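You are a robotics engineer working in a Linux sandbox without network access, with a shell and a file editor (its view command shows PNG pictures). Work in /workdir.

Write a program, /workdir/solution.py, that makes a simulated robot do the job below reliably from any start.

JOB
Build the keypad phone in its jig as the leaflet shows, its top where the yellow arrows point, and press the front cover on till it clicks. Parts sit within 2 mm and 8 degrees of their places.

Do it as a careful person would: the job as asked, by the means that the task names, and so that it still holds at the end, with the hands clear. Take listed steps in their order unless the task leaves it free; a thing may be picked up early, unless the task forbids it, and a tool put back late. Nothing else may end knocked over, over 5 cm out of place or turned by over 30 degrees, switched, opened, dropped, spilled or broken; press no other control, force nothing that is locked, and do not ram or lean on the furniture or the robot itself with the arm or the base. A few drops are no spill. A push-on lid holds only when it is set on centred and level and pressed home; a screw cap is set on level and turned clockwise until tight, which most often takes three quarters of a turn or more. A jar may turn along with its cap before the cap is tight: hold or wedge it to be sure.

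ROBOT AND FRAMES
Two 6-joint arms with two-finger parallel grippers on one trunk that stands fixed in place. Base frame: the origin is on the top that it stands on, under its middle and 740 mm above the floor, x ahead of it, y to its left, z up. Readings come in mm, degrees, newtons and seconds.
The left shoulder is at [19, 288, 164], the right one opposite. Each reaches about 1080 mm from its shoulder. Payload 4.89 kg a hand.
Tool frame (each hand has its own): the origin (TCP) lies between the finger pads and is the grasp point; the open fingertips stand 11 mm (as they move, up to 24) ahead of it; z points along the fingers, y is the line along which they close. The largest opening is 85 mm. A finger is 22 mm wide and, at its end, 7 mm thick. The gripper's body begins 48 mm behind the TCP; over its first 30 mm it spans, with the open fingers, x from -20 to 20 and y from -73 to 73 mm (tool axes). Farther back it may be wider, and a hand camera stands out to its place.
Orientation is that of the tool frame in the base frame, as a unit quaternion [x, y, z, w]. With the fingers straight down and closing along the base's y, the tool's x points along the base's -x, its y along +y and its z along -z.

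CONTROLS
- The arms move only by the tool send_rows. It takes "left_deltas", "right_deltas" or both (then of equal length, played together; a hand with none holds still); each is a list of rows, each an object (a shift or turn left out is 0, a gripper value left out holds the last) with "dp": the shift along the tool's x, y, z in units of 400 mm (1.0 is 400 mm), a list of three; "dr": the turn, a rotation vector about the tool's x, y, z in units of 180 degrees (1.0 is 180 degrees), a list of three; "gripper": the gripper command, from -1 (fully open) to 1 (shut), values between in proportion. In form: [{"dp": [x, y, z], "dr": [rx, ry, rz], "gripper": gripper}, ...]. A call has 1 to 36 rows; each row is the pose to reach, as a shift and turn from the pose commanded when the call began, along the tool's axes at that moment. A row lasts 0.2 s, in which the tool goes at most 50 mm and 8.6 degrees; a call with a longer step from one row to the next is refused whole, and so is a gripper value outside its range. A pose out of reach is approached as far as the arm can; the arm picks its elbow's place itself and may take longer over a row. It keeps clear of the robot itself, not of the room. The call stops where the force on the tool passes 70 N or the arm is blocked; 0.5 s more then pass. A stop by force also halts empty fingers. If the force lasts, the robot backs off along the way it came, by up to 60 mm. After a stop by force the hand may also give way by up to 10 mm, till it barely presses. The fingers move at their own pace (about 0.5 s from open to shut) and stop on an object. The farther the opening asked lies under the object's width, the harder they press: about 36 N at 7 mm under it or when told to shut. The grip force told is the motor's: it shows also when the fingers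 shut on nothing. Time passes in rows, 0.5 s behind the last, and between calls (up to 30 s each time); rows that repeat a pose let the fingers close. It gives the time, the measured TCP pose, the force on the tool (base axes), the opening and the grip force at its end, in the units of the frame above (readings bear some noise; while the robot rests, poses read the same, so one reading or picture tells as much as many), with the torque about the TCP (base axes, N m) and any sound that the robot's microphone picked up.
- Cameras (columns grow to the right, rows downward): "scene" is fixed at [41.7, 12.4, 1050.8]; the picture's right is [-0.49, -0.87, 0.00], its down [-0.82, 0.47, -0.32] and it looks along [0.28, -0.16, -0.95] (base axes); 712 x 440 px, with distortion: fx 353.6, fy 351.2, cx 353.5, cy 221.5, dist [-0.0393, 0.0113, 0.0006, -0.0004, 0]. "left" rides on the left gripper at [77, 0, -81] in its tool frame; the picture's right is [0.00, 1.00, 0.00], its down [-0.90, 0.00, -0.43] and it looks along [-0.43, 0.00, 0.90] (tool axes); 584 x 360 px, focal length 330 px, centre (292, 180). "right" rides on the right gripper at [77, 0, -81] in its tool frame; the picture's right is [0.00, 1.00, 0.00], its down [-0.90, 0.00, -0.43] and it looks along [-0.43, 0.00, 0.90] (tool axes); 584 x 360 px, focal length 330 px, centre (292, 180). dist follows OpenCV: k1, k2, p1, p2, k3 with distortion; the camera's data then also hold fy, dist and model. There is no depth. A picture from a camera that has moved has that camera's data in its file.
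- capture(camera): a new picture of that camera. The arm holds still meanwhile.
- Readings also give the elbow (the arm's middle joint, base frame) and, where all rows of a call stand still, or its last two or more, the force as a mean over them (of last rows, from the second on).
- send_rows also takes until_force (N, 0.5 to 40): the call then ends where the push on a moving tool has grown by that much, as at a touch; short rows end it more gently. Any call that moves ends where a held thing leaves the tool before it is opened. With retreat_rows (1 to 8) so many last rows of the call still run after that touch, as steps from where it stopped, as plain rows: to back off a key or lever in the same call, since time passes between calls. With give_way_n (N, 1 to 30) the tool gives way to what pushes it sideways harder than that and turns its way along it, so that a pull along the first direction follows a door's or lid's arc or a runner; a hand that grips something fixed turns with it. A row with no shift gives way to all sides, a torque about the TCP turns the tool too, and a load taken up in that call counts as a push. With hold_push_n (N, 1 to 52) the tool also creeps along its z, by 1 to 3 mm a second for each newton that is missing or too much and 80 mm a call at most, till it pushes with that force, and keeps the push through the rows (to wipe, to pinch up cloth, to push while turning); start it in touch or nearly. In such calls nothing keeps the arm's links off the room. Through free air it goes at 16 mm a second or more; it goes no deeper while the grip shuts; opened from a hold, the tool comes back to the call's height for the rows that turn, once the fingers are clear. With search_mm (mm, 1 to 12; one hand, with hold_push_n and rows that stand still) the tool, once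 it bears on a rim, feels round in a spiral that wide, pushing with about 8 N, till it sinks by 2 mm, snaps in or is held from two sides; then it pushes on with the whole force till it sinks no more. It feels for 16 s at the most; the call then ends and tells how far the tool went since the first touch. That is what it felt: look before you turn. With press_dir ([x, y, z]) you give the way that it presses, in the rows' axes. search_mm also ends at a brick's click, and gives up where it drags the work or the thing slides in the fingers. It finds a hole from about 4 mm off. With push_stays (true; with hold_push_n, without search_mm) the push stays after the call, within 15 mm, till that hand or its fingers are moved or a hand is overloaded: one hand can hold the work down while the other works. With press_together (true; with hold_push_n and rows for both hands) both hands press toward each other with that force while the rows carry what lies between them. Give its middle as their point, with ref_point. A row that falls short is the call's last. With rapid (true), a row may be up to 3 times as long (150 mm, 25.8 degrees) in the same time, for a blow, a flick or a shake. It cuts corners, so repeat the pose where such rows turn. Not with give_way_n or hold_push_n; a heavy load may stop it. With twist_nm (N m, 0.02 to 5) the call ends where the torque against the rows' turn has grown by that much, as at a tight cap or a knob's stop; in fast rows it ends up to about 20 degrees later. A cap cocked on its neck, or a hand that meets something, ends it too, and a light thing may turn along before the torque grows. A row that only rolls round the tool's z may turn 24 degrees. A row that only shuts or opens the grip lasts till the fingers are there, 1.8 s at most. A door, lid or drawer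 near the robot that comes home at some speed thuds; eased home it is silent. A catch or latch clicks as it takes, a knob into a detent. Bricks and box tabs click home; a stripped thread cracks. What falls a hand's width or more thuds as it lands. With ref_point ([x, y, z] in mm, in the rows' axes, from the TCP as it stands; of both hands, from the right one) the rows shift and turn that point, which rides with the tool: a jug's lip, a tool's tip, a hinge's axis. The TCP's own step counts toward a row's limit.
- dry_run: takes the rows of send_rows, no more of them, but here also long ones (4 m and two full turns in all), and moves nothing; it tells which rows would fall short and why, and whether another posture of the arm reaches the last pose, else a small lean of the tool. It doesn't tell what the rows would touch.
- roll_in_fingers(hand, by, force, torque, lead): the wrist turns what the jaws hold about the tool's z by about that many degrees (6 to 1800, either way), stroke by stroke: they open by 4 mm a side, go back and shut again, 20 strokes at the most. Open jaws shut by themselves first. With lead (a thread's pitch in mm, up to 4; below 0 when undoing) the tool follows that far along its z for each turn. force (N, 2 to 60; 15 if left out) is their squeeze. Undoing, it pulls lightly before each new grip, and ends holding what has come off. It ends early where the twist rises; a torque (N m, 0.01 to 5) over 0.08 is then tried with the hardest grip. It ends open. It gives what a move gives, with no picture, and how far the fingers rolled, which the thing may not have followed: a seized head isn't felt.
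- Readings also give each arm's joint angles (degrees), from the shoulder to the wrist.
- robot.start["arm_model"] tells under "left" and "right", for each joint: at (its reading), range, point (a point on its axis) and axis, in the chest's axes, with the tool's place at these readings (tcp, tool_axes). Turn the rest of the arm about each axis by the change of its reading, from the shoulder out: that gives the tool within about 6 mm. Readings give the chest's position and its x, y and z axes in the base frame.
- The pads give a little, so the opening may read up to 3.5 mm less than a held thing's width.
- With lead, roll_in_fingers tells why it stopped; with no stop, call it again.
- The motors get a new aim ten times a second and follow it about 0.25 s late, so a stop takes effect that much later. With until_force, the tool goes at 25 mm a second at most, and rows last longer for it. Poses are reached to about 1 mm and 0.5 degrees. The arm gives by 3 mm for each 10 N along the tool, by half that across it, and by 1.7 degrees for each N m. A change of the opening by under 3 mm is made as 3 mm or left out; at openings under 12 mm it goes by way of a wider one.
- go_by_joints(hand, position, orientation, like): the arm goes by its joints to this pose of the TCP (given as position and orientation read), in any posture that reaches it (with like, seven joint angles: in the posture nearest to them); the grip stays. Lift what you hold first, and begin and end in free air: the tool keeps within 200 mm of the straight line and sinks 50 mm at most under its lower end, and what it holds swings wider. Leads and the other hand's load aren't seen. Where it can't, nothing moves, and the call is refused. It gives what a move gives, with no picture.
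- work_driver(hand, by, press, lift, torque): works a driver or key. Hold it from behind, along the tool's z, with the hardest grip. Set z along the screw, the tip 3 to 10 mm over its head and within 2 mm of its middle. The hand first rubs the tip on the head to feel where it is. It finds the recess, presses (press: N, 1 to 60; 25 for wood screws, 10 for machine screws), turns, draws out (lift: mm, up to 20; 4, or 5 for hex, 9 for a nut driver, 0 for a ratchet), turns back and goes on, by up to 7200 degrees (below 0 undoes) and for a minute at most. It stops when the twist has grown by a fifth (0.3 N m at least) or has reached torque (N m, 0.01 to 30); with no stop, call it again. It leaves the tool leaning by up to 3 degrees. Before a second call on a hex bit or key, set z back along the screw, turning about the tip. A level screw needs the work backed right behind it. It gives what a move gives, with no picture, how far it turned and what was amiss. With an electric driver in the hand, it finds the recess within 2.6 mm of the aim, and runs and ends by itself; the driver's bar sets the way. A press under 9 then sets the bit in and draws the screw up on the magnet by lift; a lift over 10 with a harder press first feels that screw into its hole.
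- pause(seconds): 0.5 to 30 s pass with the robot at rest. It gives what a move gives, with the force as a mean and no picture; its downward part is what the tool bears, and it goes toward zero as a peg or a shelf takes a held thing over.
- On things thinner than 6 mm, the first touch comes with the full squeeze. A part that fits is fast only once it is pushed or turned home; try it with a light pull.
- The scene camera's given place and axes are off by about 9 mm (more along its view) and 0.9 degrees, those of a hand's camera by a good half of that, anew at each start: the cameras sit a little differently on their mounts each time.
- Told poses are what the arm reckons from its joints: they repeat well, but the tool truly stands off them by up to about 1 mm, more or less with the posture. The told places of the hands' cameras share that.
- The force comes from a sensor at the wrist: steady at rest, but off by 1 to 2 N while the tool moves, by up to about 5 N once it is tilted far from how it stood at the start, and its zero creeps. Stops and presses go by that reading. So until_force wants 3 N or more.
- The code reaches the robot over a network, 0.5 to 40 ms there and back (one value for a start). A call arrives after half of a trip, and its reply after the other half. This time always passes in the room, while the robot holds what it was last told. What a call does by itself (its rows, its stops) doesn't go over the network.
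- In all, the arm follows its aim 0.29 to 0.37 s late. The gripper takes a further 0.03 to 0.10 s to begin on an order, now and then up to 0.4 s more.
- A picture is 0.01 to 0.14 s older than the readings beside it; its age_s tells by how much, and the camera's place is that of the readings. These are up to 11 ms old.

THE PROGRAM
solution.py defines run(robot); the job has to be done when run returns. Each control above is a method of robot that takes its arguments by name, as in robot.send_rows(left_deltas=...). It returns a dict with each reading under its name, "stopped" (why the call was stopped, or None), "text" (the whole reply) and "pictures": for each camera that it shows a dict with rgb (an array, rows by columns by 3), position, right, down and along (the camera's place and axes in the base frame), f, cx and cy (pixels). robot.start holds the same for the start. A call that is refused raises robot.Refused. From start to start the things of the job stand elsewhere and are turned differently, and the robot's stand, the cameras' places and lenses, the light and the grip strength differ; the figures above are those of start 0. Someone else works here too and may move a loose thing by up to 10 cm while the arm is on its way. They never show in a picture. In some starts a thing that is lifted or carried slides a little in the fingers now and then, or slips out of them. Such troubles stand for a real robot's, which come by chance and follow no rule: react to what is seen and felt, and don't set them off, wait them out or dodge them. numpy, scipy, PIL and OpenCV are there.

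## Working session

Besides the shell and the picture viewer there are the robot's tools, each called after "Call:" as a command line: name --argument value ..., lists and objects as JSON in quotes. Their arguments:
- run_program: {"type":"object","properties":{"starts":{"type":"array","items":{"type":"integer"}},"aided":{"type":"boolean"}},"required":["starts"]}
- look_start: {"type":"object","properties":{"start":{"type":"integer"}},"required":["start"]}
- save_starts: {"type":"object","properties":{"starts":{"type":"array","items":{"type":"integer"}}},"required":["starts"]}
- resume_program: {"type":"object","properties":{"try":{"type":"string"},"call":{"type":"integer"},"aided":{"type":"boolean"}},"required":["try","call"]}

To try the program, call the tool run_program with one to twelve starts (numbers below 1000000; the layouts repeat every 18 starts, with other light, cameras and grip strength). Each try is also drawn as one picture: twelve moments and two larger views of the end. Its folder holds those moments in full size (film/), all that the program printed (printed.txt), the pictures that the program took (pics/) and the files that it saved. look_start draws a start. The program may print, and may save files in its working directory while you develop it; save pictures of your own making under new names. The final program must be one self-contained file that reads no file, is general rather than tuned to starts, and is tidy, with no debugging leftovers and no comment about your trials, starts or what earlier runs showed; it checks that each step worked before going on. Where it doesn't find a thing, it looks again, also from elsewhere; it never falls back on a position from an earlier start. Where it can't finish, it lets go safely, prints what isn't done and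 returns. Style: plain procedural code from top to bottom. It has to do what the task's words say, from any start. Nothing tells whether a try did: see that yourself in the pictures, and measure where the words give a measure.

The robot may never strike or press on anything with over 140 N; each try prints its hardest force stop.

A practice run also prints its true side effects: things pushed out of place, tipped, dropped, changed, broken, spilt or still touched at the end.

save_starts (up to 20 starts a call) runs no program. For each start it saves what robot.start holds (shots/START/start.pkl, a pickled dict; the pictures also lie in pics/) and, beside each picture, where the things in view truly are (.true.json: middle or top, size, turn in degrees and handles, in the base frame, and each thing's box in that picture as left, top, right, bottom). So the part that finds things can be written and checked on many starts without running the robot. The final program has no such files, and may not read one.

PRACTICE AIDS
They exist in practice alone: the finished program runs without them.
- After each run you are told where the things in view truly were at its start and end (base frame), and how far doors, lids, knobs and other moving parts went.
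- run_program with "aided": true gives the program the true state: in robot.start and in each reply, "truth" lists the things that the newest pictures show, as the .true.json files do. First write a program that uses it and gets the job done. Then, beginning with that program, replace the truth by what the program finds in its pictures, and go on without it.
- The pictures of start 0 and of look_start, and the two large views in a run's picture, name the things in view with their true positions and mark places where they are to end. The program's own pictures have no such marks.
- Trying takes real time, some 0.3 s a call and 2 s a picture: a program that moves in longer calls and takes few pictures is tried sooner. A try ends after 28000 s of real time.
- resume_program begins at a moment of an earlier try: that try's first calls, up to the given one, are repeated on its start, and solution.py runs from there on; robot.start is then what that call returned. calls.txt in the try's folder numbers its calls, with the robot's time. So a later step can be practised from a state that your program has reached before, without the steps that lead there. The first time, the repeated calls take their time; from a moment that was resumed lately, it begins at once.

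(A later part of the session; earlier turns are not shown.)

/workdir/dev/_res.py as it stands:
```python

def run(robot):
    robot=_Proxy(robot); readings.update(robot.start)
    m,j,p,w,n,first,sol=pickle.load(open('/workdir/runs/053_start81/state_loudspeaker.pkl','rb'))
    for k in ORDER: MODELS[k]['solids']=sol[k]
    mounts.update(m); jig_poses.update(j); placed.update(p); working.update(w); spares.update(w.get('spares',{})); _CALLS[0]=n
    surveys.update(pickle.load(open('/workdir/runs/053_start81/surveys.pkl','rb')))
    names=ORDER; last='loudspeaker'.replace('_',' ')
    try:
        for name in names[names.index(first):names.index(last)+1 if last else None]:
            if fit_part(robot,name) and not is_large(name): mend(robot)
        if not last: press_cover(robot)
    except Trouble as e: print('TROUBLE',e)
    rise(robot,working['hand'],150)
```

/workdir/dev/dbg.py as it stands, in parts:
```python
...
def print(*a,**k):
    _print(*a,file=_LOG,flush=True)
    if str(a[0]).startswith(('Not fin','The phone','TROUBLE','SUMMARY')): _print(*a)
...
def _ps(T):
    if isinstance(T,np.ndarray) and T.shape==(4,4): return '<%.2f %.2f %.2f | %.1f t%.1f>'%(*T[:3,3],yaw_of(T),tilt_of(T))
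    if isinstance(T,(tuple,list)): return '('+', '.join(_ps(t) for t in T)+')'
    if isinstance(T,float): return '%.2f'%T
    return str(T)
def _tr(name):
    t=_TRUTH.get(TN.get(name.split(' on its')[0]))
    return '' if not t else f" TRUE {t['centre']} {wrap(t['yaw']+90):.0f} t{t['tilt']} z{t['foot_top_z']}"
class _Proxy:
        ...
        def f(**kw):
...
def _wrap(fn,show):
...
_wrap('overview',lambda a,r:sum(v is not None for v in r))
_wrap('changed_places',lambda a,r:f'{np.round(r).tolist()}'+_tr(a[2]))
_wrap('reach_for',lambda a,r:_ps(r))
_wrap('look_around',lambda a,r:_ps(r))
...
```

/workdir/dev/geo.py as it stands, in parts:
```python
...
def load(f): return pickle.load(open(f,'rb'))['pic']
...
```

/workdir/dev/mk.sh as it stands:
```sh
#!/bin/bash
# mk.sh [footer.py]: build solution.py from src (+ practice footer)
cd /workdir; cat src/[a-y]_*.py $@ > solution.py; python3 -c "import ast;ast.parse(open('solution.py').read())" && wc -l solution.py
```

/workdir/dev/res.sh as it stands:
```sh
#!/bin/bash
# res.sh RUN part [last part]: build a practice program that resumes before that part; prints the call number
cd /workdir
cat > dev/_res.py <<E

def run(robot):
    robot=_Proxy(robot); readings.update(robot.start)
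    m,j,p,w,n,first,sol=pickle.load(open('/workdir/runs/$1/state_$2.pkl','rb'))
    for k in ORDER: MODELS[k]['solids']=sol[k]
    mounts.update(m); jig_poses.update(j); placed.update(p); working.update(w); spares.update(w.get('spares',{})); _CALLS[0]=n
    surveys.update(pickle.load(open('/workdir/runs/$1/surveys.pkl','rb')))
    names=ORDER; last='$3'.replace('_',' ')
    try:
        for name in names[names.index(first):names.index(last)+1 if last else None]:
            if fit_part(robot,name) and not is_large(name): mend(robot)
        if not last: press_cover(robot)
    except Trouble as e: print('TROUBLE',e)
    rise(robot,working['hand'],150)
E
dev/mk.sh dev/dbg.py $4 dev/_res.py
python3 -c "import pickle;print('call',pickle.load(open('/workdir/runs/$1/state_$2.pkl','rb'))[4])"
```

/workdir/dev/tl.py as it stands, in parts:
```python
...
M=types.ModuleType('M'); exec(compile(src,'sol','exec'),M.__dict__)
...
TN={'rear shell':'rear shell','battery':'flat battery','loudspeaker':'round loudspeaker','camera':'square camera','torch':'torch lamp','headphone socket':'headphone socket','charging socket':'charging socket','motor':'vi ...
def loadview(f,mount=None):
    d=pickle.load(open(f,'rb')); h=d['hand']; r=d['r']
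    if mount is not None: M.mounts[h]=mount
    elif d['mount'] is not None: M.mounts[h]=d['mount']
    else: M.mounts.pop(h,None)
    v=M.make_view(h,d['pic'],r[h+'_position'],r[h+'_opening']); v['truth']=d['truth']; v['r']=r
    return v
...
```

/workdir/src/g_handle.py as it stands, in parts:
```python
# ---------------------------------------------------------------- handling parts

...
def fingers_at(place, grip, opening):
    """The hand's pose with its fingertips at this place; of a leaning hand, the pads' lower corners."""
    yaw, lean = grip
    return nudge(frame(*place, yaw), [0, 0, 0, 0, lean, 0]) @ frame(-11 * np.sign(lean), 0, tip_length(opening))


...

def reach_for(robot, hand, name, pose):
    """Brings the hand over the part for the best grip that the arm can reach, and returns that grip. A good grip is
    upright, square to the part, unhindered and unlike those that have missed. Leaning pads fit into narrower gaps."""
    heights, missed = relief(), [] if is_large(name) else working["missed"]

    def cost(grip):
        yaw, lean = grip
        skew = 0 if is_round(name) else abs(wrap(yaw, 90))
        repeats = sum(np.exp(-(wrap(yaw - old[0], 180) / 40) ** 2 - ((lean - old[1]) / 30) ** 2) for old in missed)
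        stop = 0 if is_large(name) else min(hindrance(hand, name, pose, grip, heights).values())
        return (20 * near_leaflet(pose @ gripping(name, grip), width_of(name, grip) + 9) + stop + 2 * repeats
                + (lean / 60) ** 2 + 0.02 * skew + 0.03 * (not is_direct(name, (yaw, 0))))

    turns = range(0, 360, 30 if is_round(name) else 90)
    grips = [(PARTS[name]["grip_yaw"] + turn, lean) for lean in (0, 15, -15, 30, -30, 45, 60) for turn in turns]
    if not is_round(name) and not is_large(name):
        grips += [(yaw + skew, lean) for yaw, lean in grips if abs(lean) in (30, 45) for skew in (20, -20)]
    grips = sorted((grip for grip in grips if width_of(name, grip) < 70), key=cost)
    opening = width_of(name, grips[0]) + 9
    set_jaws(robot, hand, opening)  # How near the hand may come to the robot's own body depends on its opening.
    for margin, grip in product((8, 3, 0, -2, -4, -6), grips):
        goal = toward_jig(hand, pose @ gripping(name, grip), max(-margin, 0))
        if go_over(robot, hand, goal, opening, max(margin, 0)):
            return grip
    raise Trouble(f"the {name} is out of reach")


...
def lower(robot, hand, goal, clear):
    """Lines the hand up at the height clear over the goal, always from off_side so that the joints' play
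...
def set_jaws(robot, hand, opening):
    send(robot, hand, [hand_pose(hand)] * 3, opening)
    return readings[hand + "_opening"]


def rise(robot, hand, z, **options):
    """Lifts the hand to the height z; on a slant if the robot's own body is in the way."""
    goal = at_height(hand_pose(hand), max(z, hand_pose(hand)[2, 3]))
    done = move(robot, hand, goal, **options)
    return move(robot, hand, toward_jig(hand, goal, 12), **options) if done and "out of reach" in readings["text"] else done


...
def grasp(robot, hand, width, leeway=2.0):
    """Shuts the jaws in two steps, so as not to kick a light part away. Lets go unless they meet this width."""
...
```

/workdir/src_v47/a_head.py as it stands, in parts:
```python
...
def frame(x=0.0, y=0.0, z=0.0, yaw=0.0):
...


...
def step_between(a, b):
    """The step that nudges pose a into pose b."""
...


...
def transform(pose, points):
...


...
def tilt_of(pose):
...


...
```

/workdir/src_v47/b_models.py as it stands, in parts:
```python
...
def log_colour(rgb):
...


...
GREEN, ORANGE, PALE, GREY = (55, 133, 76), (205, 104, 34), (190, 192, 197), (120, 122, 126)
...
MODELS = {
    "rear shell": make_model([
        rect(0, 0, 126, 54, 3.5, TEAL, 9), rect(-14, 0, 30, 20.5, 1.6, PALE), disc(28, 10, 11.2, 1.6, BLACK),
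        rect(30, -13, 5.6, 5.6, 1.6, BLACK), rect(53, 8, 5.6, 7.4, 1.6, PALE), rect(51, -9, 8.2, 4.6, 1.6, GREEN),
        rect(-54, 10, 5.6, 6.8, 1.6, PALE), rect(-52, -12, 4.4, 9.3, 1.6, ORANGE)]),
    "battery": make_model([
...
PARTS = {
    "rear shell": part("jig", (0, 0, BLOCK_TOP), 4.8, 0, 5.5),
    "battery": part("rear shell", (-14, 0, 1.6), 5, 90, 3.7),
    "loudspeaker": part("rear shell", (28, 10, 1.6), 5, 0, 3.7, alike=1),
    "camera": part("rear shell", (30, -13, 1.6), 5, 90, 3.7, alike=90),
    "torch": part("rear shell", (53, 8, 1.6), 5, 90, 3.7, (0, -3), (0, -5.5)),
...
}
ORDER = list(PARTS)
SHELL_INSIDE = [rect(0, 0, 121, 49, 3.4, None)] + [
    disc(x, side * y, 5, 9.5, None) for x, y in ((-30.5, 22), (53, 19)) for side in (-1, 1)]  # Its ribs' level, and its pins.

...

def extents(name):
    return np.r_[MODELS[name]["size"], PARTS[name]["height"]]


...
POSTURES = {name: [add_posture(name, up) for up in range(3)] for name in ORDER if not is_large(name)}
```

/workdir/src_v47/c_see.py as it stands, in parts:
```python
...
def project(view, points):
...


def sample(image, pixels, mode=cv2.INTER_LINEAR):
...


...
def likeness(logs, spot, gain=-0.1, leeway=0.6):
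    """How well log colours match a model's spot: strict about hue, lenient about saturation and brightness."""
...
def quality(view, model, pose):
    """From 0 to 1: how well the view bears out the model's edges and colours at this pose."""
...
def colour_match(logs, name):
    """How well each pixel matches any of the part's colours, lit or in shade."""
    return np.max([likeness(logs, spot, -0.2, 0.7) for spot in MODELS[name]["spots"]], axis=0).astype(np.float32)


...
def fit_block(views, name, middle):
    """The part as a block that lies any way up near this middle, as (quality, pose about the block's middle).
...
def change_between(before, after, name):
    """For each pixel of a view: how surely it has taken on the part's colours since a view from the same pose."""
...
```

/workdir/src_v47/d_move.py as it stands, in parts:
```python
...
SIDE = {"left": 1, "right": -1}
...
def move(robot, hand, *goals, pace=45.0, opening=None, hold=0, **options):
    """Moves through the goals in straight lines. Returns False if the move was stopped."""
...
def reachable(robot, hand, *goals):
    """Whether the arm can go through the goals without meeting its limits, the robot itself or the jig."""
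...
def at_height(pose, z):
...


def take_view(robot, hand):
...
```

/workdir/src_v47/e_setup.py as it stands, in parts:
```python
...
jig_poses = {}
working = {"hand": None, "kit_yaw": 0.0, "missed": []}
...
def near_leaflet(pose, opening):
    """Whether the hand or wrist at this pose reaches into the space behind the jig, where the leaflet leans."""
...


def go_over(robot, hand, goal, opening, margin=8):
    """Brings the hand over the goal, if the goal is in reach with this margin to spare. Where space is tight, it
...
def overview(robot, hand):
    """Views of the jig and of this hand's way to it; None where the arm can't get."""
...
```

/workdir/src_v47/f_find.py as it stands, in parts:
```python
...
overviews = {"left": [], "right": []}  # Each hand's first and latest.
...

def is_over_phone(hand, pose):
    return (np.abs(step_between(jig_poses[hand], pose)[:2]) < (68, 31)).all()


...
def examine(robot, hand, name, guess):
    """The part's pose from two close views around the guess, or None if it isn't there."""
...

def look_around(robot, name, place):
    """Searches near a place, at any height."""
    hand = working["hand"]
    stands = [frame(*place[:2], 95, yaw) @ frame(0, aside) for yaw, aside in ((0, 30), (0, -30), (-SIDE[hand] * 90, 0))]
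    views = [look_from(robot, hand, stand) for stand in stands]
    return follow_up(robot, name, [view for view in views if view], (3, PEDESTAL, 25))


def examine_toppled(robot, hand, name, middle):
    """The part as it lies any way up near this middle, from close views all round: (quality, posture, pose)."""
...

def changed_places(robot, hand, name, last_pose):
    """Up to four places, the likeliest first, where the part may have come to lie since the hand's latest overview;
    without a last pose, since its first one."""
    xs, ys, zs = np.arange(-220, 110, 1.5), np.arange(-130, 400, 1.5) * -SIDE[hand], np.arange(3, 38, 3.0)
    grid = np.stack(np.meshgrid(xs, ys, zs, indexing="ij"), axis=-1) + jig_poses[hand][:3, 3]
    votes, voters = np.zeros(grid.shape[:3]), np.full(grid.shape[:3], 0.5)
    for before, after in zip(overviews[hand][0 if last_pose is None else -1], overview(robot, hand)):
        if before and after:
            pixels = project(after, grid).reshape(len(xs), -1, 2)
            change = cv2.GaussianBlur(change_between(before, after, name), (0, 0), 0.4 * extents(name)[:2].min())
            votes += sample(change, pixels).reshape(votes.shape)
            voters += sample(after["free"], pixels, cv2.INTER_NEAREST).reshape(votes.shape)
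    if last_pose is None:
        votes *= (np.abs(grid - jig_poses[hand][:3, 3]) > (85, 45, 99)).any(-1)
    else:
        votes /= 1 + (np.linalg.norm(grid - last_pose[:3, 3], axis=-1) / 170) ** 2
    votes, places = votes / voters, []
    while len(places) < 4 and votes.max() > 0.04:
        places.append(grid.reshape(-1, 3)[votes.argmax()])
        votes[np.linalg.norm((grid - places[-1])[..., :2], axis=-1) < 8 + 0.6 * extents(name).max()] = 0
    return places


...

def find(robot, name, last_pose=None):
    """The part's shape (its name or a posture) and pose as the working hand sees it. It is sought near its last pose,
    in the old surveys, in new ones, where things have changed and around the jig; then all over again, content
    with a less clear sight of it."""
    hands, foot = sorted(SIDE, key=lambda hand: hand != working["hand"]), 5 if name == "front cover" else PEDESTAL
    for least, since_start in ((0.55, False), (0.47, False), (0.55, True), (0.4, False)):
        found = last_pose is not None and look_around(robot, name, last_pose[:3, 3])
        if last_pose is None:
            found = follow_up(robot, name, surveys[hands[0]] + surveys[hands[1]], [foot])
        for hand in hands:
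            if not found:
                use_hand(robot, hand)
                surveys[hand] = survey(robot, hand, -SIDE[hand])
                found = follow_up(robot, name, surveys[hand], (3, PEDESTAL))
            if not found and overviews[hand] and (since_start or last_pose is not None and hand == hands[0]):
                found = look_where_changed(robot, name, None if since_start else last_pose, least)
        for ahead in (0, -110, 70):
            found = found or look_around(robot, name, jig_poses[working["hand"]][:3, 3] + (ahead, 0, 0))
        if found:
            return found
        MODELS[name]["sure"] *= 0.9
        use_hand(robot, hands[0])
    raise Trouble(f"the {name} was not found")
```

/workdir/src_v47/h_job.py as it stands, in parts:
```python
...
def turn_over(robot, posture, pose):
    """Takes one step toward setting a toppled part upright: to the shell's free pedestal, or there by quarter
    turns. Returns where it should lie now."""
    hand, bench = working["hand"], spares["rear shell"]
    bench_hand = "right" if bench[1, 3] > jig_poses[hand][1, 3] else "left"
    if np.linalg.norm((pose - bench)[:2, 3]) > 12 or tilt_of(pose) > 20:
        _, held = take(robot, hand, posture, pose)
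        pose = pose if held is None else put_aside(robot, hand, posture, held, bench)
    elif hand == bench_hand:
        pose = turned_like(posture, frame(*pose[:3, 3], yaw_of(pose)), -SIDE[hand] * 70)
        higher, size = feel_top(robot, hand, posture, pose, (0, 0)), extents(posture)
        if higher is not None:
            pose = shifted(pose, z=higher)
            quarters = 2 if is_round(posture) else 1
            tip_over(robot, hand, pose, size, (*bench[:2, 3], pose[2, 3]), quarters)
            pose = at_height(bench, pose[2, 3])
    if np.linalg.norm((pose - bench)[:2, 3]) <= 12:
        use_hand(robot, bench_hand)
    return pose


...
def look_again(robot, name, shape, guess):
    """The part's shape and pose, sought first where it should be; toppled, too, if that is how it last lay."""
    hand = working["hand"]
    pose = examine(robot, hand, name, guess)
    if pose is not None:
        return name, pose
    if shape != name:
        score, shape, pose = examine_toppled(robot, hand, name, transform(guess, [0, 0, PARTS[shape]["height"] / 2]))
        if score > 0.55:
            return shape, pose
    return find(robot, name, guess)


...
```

```bash
cd /workdir && python3 - <<'E'
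p='src/b_models.py'; s=open(p).read()
old='''def extents(name):
    return np.r_[MODELS[name]["size"], PARTS[name]["height"]]
'''
new='''def extents(name):
    return np.r_[KEY_PLATES.get(name, MODELS[name]["size"]), PARTS[name]["height"]]
'''
assert old in s; s=s.replace(old,new)
old='''ORDER = list(PARTS)
'''
new='''ORDER = list(PARTS)
KEY_PLATES = {"call key strip": (13, 38), "keypad": (35, 38)}  # The keys stand on these thin, pale plates.
'''
assert old in s; s=s.replace(old,new)
open(p,'w').write(s)
p='src/c_see.py'; s=open(p).read()
old='''    return np.max([likeness(logs, spot, -0.2, 0.7) for spot in MODELS[name]["spots"]], axis=0).astype(np.float32)
'''
new='''    spots = MODELS[name]["spots"] + [{"colour": log_colour(PALE), "window": False}] * (name in KEY_PLATES)
    return np.max([likeness(logs, spot, -0.2, 0.7) for spot in spots], axis=0).astype(np.float32)
'''
assert old in s; s=s.replace(old,new)
open(p,'w').write(s)
E
cd dev; cat > t50.py <<'E'
from tl import *
import re,os
def cases():
    for run in sorted(glob.glob('/workdir/runs/04[56]_*')+glob.glob('/workdir/runs/051_*')+glob.glob('/workdir/runs/05[3-9]_*')+glob.glob('/workdir/runs/06[2-9]_*')):
        if not os.path.exists(run+'/log.txt'): continue
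        seen=set()
        for l in open(run+'/log.txt'):
            m=re.match(r'\[\d+ v(\d+)\] examine_toppled \[(.*?)\] -> \((\S+), (.*?) on its (\w+)',l)
            if not m or m[4] not in M.KEY_PLATES: continue
            n=int(m[1]); fs=[]
            for k in range(n,n+4): fs+=glob.glob(f'{run}/v{k:03d}_examine_toppled*')
            mid=np.array(m[2].split(),float); key=(m[4],*np.round(mid/12))
            if key in seen or n>460 and 'start91' in run: continue
            seen.add(key)
            yield run,n,fs,m[4],mid,float(m[3])
for run,n,fs,name,mid,old in list(cases())[int(sys.argv[1])::2]:
    views=[loadview(f) for f in fs]
    t=[t for v in views for t in v['truth'] if t['name']==TN[name]]
    t=t[0] if t else None
    real=t is not None and np.linalg.norm(np.array(t['centre'][:2])-mid[:2])<25
    s,p=max((M.fit_block(views,name,mid+(0,0,z)) for z in (0,-14,14)),key=lambda f:f[0])
    err=np.linalg.norm(p[:3,3]-t['centre']) if real else -1
    print(run.split('/')[-1],n,name,'real' if real else 'junk','old %.2f new %.2f err %.1f'%(old,s,err),t['tilt'] if real else p[:3,3].round(),flush=True)
E
(OMP_NUM_THREADS=1 python3 t50.py 0 > /tmp/o0 & OMP_NUM_THREADS=1 python3 t50.py 1 > /tmp/o1; wait); cat /tmp/o0 /tmp/o1 | sort -k1,1 -k2,2n
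```

```text
046_start55 405 keypad real old 0.64 new 0.73 err 0.6 174
046_start55 409 keypad junk old 0.21 new 0.21 err -1.0 [ 303. -258.   44.]
046_start55 413 keypad junk old 0.24 new 0.29 err -1.0 [ 323. -244.   -5.]
046_start55 419 keypad real old 0.59 new 0.69 err 0.6 180
051_start60 676 keypad real old 0.65 new 0.66 err 9.1 49
051_start60 680 keypad junk old 0.20 new 0.25 err -1.0 [ 336. -326.   16.]
051_start60 684 keypad junk old 0.24 new 0.24 err -1.0 [ 341. -337.   -2.]
051_start60 688 keypad junk old 0.22 new 0.27 err -1.0 [ 327. -296.   17.]
051_start60 695 keypad real old 0.67 new 0.67 err 8.8 49
051_start65 476 keypad real old 0.62 new 0.80 err 1.2 163
051_start65 480 keypad junk old 0.30 new 0.30 err -1.0 [ 349. -235.    0.]
051_start65 484 keypad junk old 0.15 new 0.19 err -1.0 [ 366. -377.   15.]
051_start65 488 keypad junk old 0.17 new 0.25 err -1.0 [ 341. -407.    2.]
051_start65 494 keypad real old 0.60 new 0.68 err 1.1 180
051_start70 423 call key strip real old 0.60 new 0.61 err 8.3 51
051_start70 427 call key strip junk old 0.30 new 0.39 err -1.0 [ 194. -346.    7.]
051_start70 431 call key strip junk old 0.20 new 0.25 err -1.0 [ 198. -347.   10.]
051_start70 435 call key strip junk old 0.40 new 0.38 err -1.0 [ 188. -384.   10.]
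062_start86 282 keypad real old 0.56 new 0.53 err 0.7 180
062_start86 286 keypad junk old 0.32 new 0.39 err -1.0 [ 226. -339.    7.]
062_start86 290 keypad real old 0.37 new 0.33 err 15.7 180
062_start86 300 keypad real old 0.64 new 0.65 err 0.6 180
062_start86 342 keypad real old 0.48 new 0.63 err 0.2 180
062_start86 346 keypad real old 0.40 new 0.42 err 17.6 180
062_start86 350 keypad junk old 0.31 new 0.28 err -1.0 [ 251. -344.   22.]
062_start86 354 keypad real old 0.56 new 0.62 err 0.5 180
062_start86 360 keypad real old 0.62 new 0.72 err 0.9 180
062_start91 196 call key strip real old 0.40 new 0.58 err 0.5 152
062_start91 200 call key strip junk old 0.54 new 0.52 err -1.0 [314. -16.   8.]
062_start91 204 call key strip real old 0.37 new 0.43 err 27.4 152
062_start91 208 call key strip junk old 0.38 new 0.42 err -1.0 [ 297. -104.   57.]
062_start91 267 call key strip real old 0.43 new 0.42 err 27.5 152
062_start91 271 call key strip real old 0.38 new 0.44 err 18.6 152
062_start91 277 call key strip junk old 0.58 new 0.57 err -1.0 [323. -15.   7.]
062_start91 332 call key strip junk old 0.54 new 0.60 err -1.0 [349. -64.  34.]
062_start91 336 call key strip junk old 0.55 new 0.59 err -1.0 [364. -37.  36.]
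062_start91 340 call key strip real old 0.40 new 0.59 err 0.3 152
062_start91 344 call key strip junk old 0.48 new 0.50 err -1.0 [286. -35.  28.]
062_start91 396 call key strip junk old 0.54 new 0.58 err -1.0 [342. -32.  29.]
062_start91 408 call key strip junk old 0.51 new 0.51 err -1.0 [294. -65.  47.]
062_start91 414 call key strip junk old 0.54 new 0.58 err -1.0 [341. -33.  32.]
062_start91 443 call key strip junk old 0.55 new 0.54 err -1.0 [353. -30.  40.]
062_start91 447 call key strip real old 0.41 new 0.53 err 1.5 152
062_start91 455 call key strip junk old 0.52 new 0.51 err -1.0 [292. -18.  16.]
```

```bash
cd /workdir/dev; cat > t51.py <<'E'
from tl import *
import re,os
def vw(run,n): return loadview(glob.glob(f'{run}/v{n:03d}_*.pkl')[0])
out=[]
for run in sorted(glob.glob('/workdir/runs/051_*')+glob.glob('/workdir/runs/053_*')+glob.glob('/workdir/runs/062_*')):
    if not os.path.exists(run+'/log.txt'): continue
    L=open(run+'/log.txt').read().split('\n'); ov={'left':[],'right':[]}; name=None; cur=None; cnt=0
    for i,l in enumerate(L):
        if '-----------' in l: name=l.split('----------- ')[1].strip()
        if 'MEND' in l: name=l.split('MEND ')[1].strip()
        m=re.match(r'\[\d+ v(\d+)\] overview (\d)',l)
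        if m:
            n=int(m[1]); k=int(m[2]); h=pickle.load(open(glob.glob(f'{run}/v{n:03d}_*.pkl')[0],'rb'))['hand']
            if 'changed_places' in L[i+1]:
                cur=None
                if ov[h] and ov[h][-1][1]==k:
                    cur=[(vw(run,ov[h][-1][0]+j),vw(run,n+j)) for j in range(k)]; rank=0; cnt+=1
                    ch=[cv2.GaussianBlur(M.change_between(b,a,name),(0,0),0.4*M.extents(name)[:2].min()) for b,a in cur]
            else: ov[h].append((n,k)); cur=None
        if 'reach_for' in l or 'look_around' in l: cur=None
        m=re.match(r'\[\d+ v(\d+)\] examine_toppled \[(.*?)\] -> \((\S+), (.*? on its \w+), <(\S+) (\S+) (\S+) .*?\)(?:  TRUE \[(.*?)\])?',l)
        if m and cur and cnt<6:
            c=np.array([m[5],m[6],m[7]],float)+[0,0,M.PARTS[m[4]]['height']/2]; place=np.array(m[2].split(),float)
            def vote(c):
                v=[M.sample(x,M.project(a,c[None,None]))[0,0] for x,(b,a) in zip(ch,cur)]
                w=[M.sample(a['free'],M.project(a,c[None,None]),cv2.INTER_NEAREST)[0,0] for b,a in cur]
                return sum(v)/(0.5+sum(w))
            real=m[8] is not None and np.linalg.norm(np.array(m[8].split(','),float)[:2]-c[:2])<7
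            out.append((real,float(m[3]),vote(c),vote(place),rank,run.split('/')[-1],m[1],m[4])); rank+=1
for o in sorted(out,key=lambda o:(o[0],o[1])):
    if o[0] or o[1]>0.4: print('real' if o[0] else 'junk','score %.2f vote %.2f place %.2f rank %d'%o[1:5],*o[5:])
E
python3 t51.py
```

```text
junk score 0.41 vote 0.46 place 0.73 rank 2 053_start81 197 loudspeaker on its side
junk score 0.42 vote 0.06 place 0.46 rank 1 051_start63 313 headphone socket on its side
junk score 0.42 vote 0.49 place 0.67 rank 3 053_start81 283 loudspeaker on its side
junk score 0.42 vote 0.51 place 0.68 rank 3 053_start81 341 loudspeaker on its front
junk score 0.43 vote 0.65 place 0.72 rank 3 053_start81 201 loudspeaker on its side
junk score 0.43 vote 0.09 place 0.59 rank 2 062_start91 267 call key strip on its back
junk score 0.44 vote 0.16 place 0.29 rank 3 051_start65 110 loudspeaker on its front
junk score 0.45 vote 0.63 place 0.77 rank 1 053_start81 275 loudspeaker on its side
junk score 0.46 vote 0.37 place 0.41 rank 2 051_start60 591 earpiece on its back
junk score 0.46 vote 0.65 place 0.73 rank 3 053_start81 138 loudspeaker on its front
junk score 0.46 vote 0.54 place 0.75 rank 1 053_start81 402 loudspeaker on its side
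junk score 0.48 vote 0.58 place 0.75 rank 2 053_start81 134 loudspeaker on its side
junk score 0.48 vote 0.11 place 0.20 rank 3 062_start91 344 call key strip on its side
junk score 0.49 vote 0.01 place 0.14 rank 2 062_start93 142 headphone socket on its back
junk score 0.51 vote 0.01 place 0.31 rank 3 062_start91 408 call key strip on its side
junk score 0.52 vote 0.08 place 0.29 rank 1 051_start60 181 camera on its back
junk score 0.52 vote 0.16 place 0.18 rank 2 053_start74 113 camera on its front
junk score 0.52 vote 0.13 place 0.26 rank 3 062_start91 455 call key strip on its front
junk score 0.53 vote 0.37 place 0.26 rank 3 051_start70 110 loudspeaker on its side
junk score 0.53 vote 0.17 place 0.36 rank 2 062_start91 451 call key strip on its front
junk score 0.54 vote 0.08 place 0.20 rank 1 062_start91 200 call key strip on its back
junk score 0.54 vote 0.11 place 0.43 rank 0 062_start91 332 call key strip on its front
junk score 0.54 vote 0.15 place 0.34 rank 0 062_start91 396 call key strip on its back
junk score 0.54 vote 0.26 place 0.34 rank 1 062_start91 400 call key strip on its back
junk score 0.55 vote 0.01 place 0.24 rank 1 062_start91 263 call key strip on its front
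junk score 0.55 vote 0.14 place 0.35 rank 1 062_start91 336 call key strip on its front
junk score 0.55 vote 0.06 place 0.25 rank 0 062_start91 443 call key strip on its side
junk score 0.64 vote 0.55 place 0.78 rank 2 053_start81 279 loudspeaker on its front
real score 0.35 vote 0.68 place 0.50 rank 1 051_start63 531 earpiece on its side
real score 0.35 vote 0.75 place 0.47 rank 1 062_start92 156 motor on its side
real score 0.39 vote 0.68 place 0.38 rank 1 053_start78 162 headphone socket on its back
real score 0.40 vote 0.52 place 0.69 rank 0 062_start91 196 call key strip on its back
real score 0.40 vote 0.65 place 0.66 rank 0 062_start91 259 call key strip on its back
real score 0.40 vote 0.61 place 0.35 rank 1 062_start93 138 headphone socket on its side
real score 0.41 vote 0.42 place 0.73 rank 1 062_start91 447 call key strip on its back
real score 0.42 vote 0.43 place 0.73 rank 2 062_start91 404 call key strip on its back
real score 0.48 vote 0.38 place 0.40 rank 0 062_start86 342 keypad on its back
real score 0.51 vote 0.55 place 0.65 rank 2 053_start81 406 loudspeaker on its side
real score 0.56 vote 0.00 place 0.01 rank 0 062_start86 282 keypad on its back
real score 0.56 vote 0.34 place 0.28 rank 3 062_start86 354 keypad on its back
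real score 0.58 vote 0.78 place 0.42 rank 2 062_start92 160 motor on its back
real score 0.60 vote 0.45 place 0.78 rank 0 051_start70 423 call key strip on its side
real score 0.60 vote 0.60 place 0.56 rank 1 053_start74 109 camera on its back
real score 0.62 vote 0.62 place 0.63 rank 0 051_start65 476 keypad on its back
real score 0.63 vote 0.67 place 0.37 rank 2 051_start65 204 torch on its side
real score 0.63 vote 0.73 place 0.83 rank 0 053_start81 329 loudspeaker on its side
real score 0.64 vote 0.64 place 0.72 rank 0 051_start63 527 earpiece on its front
real score 0.65 vote 0.60 place 0.74 rank 0 053_start81 398 loudspeaker on its front
real score 0.68 vote 0.73 place 0.75 rank 1 053_start81 193 loudspeaker on its back
real score 0.69 vote 0.59 place 0.49 rank 2 053_start73 107 camera on its back
real score 0.69 vote 0.75 place 0.79 rank 0 053_start81 126 loudspeaker on its back
real score 0.70 vote 0.53 place 0.54 rank 0 051_start65 276 headphone socket on its front
real score 0.72 vote 0.73 place 0.74 rank 2 053_start81 337 loudspeaker on its side
real score 0.75 vote 0.62 place 0.62 rank 0 051_start70 166 camera on its back
real score 0.76 vote 0.60 place 1.25 rank 0 062_start93 134 headphone socket on its side
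real score 0.78 vote 0.59 place 0.59 rank 0 051_start70 98 loudspeaker on its back
real score 0.78 vote 0.65 place 0.84 rank 0 053_start81 271 loudspeaker on its front
real score 0.81 vote 0.53 place 0.55 rank 0 051_start54 160 torch on its front
real score 0.81 vote 0.76 place 0.76 rank 0 051_start63 309 headphone socket on its back
real score 0.81 vote 0.66 place 0.84 rank 0 051_start65 196 torch on its front
real score 0.82 vote 0.73 place 0.73 rank 0 051_start60 412 headphone socket on its back
real score 0.82 vote 0.44 place 0.52 rank 3 051_start63 168 camera on its side
real score 0.83 vote 0.76 place 0.77 rank 0 051_start60 583 earpiece on its back
real score 0.83 vote 0.69 place 0.69 rank 0 053_start78 158 headphone socket on its back
real score 0.85 vote 0.67 place 0.68 rank 1 051_start60 85 battery on its back
real score 0.86 vote 0.47 place 0.48 rank 0 051_start60 177 camera on its front
real score 0.87 vote 0.58 place 1.13 rank 0 051_start54 416 display on its back
real score 0.87 vote 0.61 place 0.61 rank 0 051_start63 209 camera on its side
real score 0.87 vote 0.52 place 0.52 rank 0 051_start65 98 loudspeaker on its back
real score 0.87 vote 0.59 place 0.60 rank 0 053_start73 99 camera on its back
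real score 0.88 vote 0.69 place 0.69 rank 2 051_start63 426 motor on its back
real score 0.88 vote 0.73 place 0.82 rank 0 053_start81 189 loudspeaker on its back
real score 0.90 vote 0.60 place 0.66 rank 0 053_start74 105 camera on its back
real score 0.90 vote 0.75 place 0.76 rank 1 053_start81 130 loudspeaker on its back
real score 0.94 vote 0.70 place 0.70 rank 0 051_start60 220 camera on its back
real score 0.94 vote 0.78 place 0.78 rank 0 062_start92 152 motor on its back
```

```bash
cd /workdir && python3 - <<'E'
p='src/f_find.py'; s=open(p).read()
a=s.index('def changed_places('); b=s.index('def find(')
new='''def changes_since(robot, name, old_views):
    """The views of a new overview, each with a map of where the part's colours have appeared since the old one."""
    blur = 0.4 * extents(name)[:2].min()
    return [(after, cv2.GaussianBlur(change_between(before, after, name), (0, 0), blur))
            for before, after in zip(old_views, overview(robot, working["hand"])) if before and after]


def novelty(changes, points):
    """For a table of points, from 0 to 1: how surely the part has appeared there."""
    votes, voters = np.zeros(points.shape[:2]), 0.5
    for view, change in changes:
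        votes += sample(change, project(view, points))
        voters += sample(view["free"], project(view, points), cv2.INTER_NEAREST)
    return votes / voters


def changed_places(hand, name, changes, last_pose):
    """Up to four places where the part may have come to lie, the likeliest first."""
    ys, zs = np.arange(-130, 400, 1.5) * -SIDE[hand], np.arange(3, 38, 3.0)
    grid = np.array([list(product([x], ys, zs)) for x in np.arange(-220, 110, 1.5)]) + jig_poses[hand][:3, 3]
    votes, places = novelty(changes, grid), []
    if last_pose is None:
        votes *= (np.abs(grid - jig_poses[hand][:3, 3]) > (85, 45, 99)).any(-1)
    else:
        votes /= 1 + (np.linalg.norm(grid - last_pose[:3, 3], axis=-1) / 170) ** 2
    while len(places) < 4 and votes.max() > 0.04:
        places.append(grid.reshape(-1, 3)[votes.argmax()])
        votes[np.linalg.norm((grid - places[-1])[..., :2], axis=-1) < 8 + 0.6 * extents(name).max()] = 0
    return places


def look_where_changed(robot, name, last_pose, least):
    """Searches the places that have changed since the hand's latest overview or, without a last pose, since its
    first one: for the part upright, or else toppled with at least this quality."""
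    hand, found = working["hand"], None
    changes = changes_since(robot, name, overviews[hand][0 if last_pose is None else -1])
    places = changed_places(hand, name, changes, last_pose)
    for place in places:
        pose = examine(robot, hand, name, frame(*place - (0, 0, PARTS[name]["height"] / 2), working["kit_yaw"]))
        if pose is not None:
            return name, pose
    for place in places if name in POSTURES else []:
        score, posture, pose = examine_toppled(robot, hand, name, place)
        if score > least:
            score *= min(1, 0.4 + 1.5 * novelty(changes, middle_of(posture, pose)[None, None]).item())
        if score > least:
            least, found = score + 0.03, (posture, pose)
    return found


'''
s=s[:a]+new+s[b:]
s=s.replace("((0.55, False), (0.47, False), (0.55, True), (0.4, False))","((0.52, False), (0.44, False), (0.5, True), (0.36, False))")
s=s.replace('''def is_over_phone(hand, pose):
    return (np.abs(step_between(jig_poses[hand], pose)[:2]) < (68, 31)).all()
''','''def middle_of(name, pose):
    return transform(pose, [0, 0, PARTS[name]["height"] / 2])


def is_over_phone(hand, pose, margin=0):
    return (np.abs(step_between(jig_poses[hand], pose)[:2]) - margin < (68, 31)).all()
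''')
open(p,'w').write(s)
p='src/h_job.py'; s=open(p).read()
old='''    """The part's shape and pose, sought first where it should be; toppled, too, if that is how it last lay."""'''
new='''    """The part's shape and pose, sought first where it should be; toppled, too, if that is how it last lay
    and the phone isn't so near that its edges could be taken for it."""'''
assert old in s; s=s.replace(old,new)
old='''    if shape != name:
        score, shape, pose = examine_toppled(robot, hand, name, transform(guess, [0, 0, PARTS[shape]["height"] / 2]))
        if score > 0.55:
'''
new='''    if shape != name and not is_over_phone(hand, guess, 20):
        score, shape, pose = examine_toppled(robot, hand, name, middle_of(shape, guess))
        if score > 0.5:
'''
assert old in s; s=s.replace(old,new)
s=s.replace("> 12 or tilt_of(pose) > 20:","> 12 or tilt_of(pose) > 30:")
open(p,'w').write(s)
p='dev/dbg.py'; s=open(p).read()
s=s.replace("f'{np.round(r).tolist()}'+_tr(a[2]))","f'{np.round(r).tolist()}'+_tr(a[1]))")
s=s.replace("_wrap('reach_for'","_wrap('look_where_changed',lambda a,r:_ps(r))\n_wrap('reach_for'")
open(p,'w').write(s)
E
python3 - <<'E'
import time,numpy as np
from itertools import product
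t=time.time()
ys, zs = np.arange(-130, 400, 1.5), np.arange(3, 38, 3.0)
grid = np.array([list(product([x], ys, zs)) for x in np.arange(-220, 110, 1.5)]); print(grid.shape,time.time()-t)
E
cd /workdir; dev/res.sh 062_start91 call_key_strip call_key_strip
```

```text
(220, 4248, 3) 0.2301332950592041
1638 solution.py
call 750
```

Call:
resume_program --try "runs/062_start91" --call 750 --aided true

```text
start 91: the program ran to its end; ended at 880 s after 55 calls; force stops 0; side effects: none; picture: runs/063_start91/film.png
truly, at the start (base frame, mm): flat battery middle [151.0, 199.0, 16.0], turned -60.0 degrees; round loudspeaker middle [195.0, 253.0, 16.0], turned -60.0 degrees; main board middle [222.0, 136.0, 14.0], turned -60.0 degrees; number keypad middle [312.0, -272.0, 16.0], turned -99.0 degrees; front cover middle [286.0, -187.0, 10.0], turned -99.0 degrees; leaflet middle [548.0, 18.0, 133.0], turned -91.0 degrees; parts board middle [295.0, -251.0, 7.0], turned -99.0 degrees; parts board middle [238.0, 158.0, 7.0], turned -61.0 degrees
truly, at the end (base frame, mm): rear shell middle [322.0, -50.0, 28.0], turned -90.0 degrees; main board middle [323.0, -49.0, 31.0], turned -91.0 degrees; display middle [346.0, -50.0, 32.0], turned -90.0 degrees; earpiece middle [377.0, -50.0, 32.0], turned -91.0 degrees; call key strip middle [312.0, -49.0, 34.0], turned -90.0 degrees; number keypad middle [312.0, -272.0, 16.0], turned -99.0 degrees; front cover middle [286.0, -187.0, 10.0], turned -99.0 degrees; parts board middle [295.0, -251.0, 7.0], turned -99.0 degrees; leaflet middle [548.0, 18.0, 133.0], turned -91.0 degrees; parts board middle [238.0, 158.0, 7.0], turned -61.0 degrees
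```

```bash
cd /workdir && grep -v best_fit runs/063_start91/log.txt | cut -c1-220 | head -90
```

```text
[750] ----------- call key strip
[753 v0] look_at_support <0.48 0.53 29.30 | -0.6 t0.0> 
[759 v1] examine call key strip guess <225.93 -322.42 10.56 | -9.2 t0.0> -> <227.87 -320.86 12.49 | -9.5 t0.0>  TRUE [228.0, -321.0, 16.0] -9 t0 z[13.0, 19.0]
[771 v3] overview 4 
[774 v7] reach_for (0, 0) 
[777 v7] feel_top call key strip 0.60 F [0.3, 1.8, 0.4] TRUE [228.0, -321.0, 16.0] -9 t0 z[13.0, 19.0] 
      refine: hand-frame shift [-0.48 -0.4 ] yaw -0.0 q 0.49
[782 v8] lower err [-0.06  0.03  0.13] yaw -0.03 F [-0.1, 0.3, -0.5] 
[782 v8] straddle 0 over 0.1 
[784 v8] grasp True 34.7 
[784 v7] pick <2.18 0.00 -26.10 | 0.0 t0.3> opening 34.7 f 18.1  TRUE [228.0, -321.0, 17.0] -9 t2 z[13.0, 21.0]
[788 v10] has_slid False (-0.50, 0.93) opening 34.7 at <313.69 -48.48 43.10 | -2.0 t0.4> TRUE [314.0, -48.0, 46.0] -2 t1 z[42.0, 50.0] 
[792 v10] lower err [-0.04 -0.37  0.79] yaw 0.20 F [-1.7, 3.0, 7.5] 
[797 v10] feel_top call key strip -0.11 F [-0.3, 1.3, 0.0] TRUE [312.0, -49.0, 34.0] 0 t0 z[30.0, 37.0] 
[798 v10] press_home call key strip True 
[804 v10] examine call key strip guess <311.90 -49.35 30.40 | -0.5 t0.0> -> <312.45 -49.29 30.58 | -0.6 t0.0>  TRUE [312.0, -49.0, 34.0] 0 t0 z[31.0, 37.0]
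[804 v12] note_placed call key strip err [ 0.54  0.06  0.19  0.    0.   -0.03] 
[804 v0] fit_part =========== call key strip done  TRUE [312.0, -49.0, 34.0] 0 t0 z[31.0, 37.0]
```

```bash
cd /workdir && cat > dev/drop4.py <<'E'

# throw the flat parts over once, somewhere on the way to the jig
_pis=put_in_seat; _DROPPED=set()
def put_in_seat(robot,hand,name,pose):
    if name in _DROPPED or name not in ('call key strip','keypad','display'): return _pis(robot,hand,name,pose)
    _DROPPED.add(name); rng=np.random.default_rng(int(abs(pose[0,3])*1000)); jig=jig_poses[hand]
    w=MODELS[name]['size'][1]
    for turn in (0,180):
        goal=pose@frame(yaw=turn)@fingers_at((0,0,2.2 if name!='display' else 0.5),(0,-35),w-1)
        if not near_leaflet(goal,w+9) and go_over(robot,hand,goal,w+9): break
    else: return _pis(robot,hand,name,pose)
    lower(robot,hand,goal,9); grasp(robot,hand,w,4); rise(robot,hand,90,pace=10)
    for _ in range(30):
        p=fingers_at((jig[0,3]+rng.uniform(-70,40),jig[1,3]-SIDE[hand]*rng.uniform(20,150),rng.uniform(45,52)),(-SIDE[hand]*rng.uniform(40,110),rng.uniform(45,64)),w)
        if not near_leaflet(p,w+10) and reachable(robot,hand,at_height(p,90),p): break
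    move(robot,hand,at_height(p,90),p,hold=1); set_jaws(robot,hand,w+12); set_jaws(robot,hand,w+12); rise(robot,hand,90); take_view(robot,hand)
    print('      DROPPED',_tr(name))
    return frame(*p[:2,3],13,0),False
E
dev/res.sh 062_start91 display keypad dev/drop4.py
```

```text
1656 solution.py
call 618
```

```bash
cd /workdir && cat > dev/sub.py <<'E'

_fit2=fit_part
def fit_part(robot,name,last_pose=None):
    if name in SUBSET or last_pose is not None: return _fit2(robot,name,last_pose)
    return False
def press_cover(robot): pass
SUBSET=('rear shell','main board','display','call key strip','keypad')
E
dev/mk.sh dev/dbg.py dev/drop4.py dev/sub.py
```

```text
1649 solution.py
```

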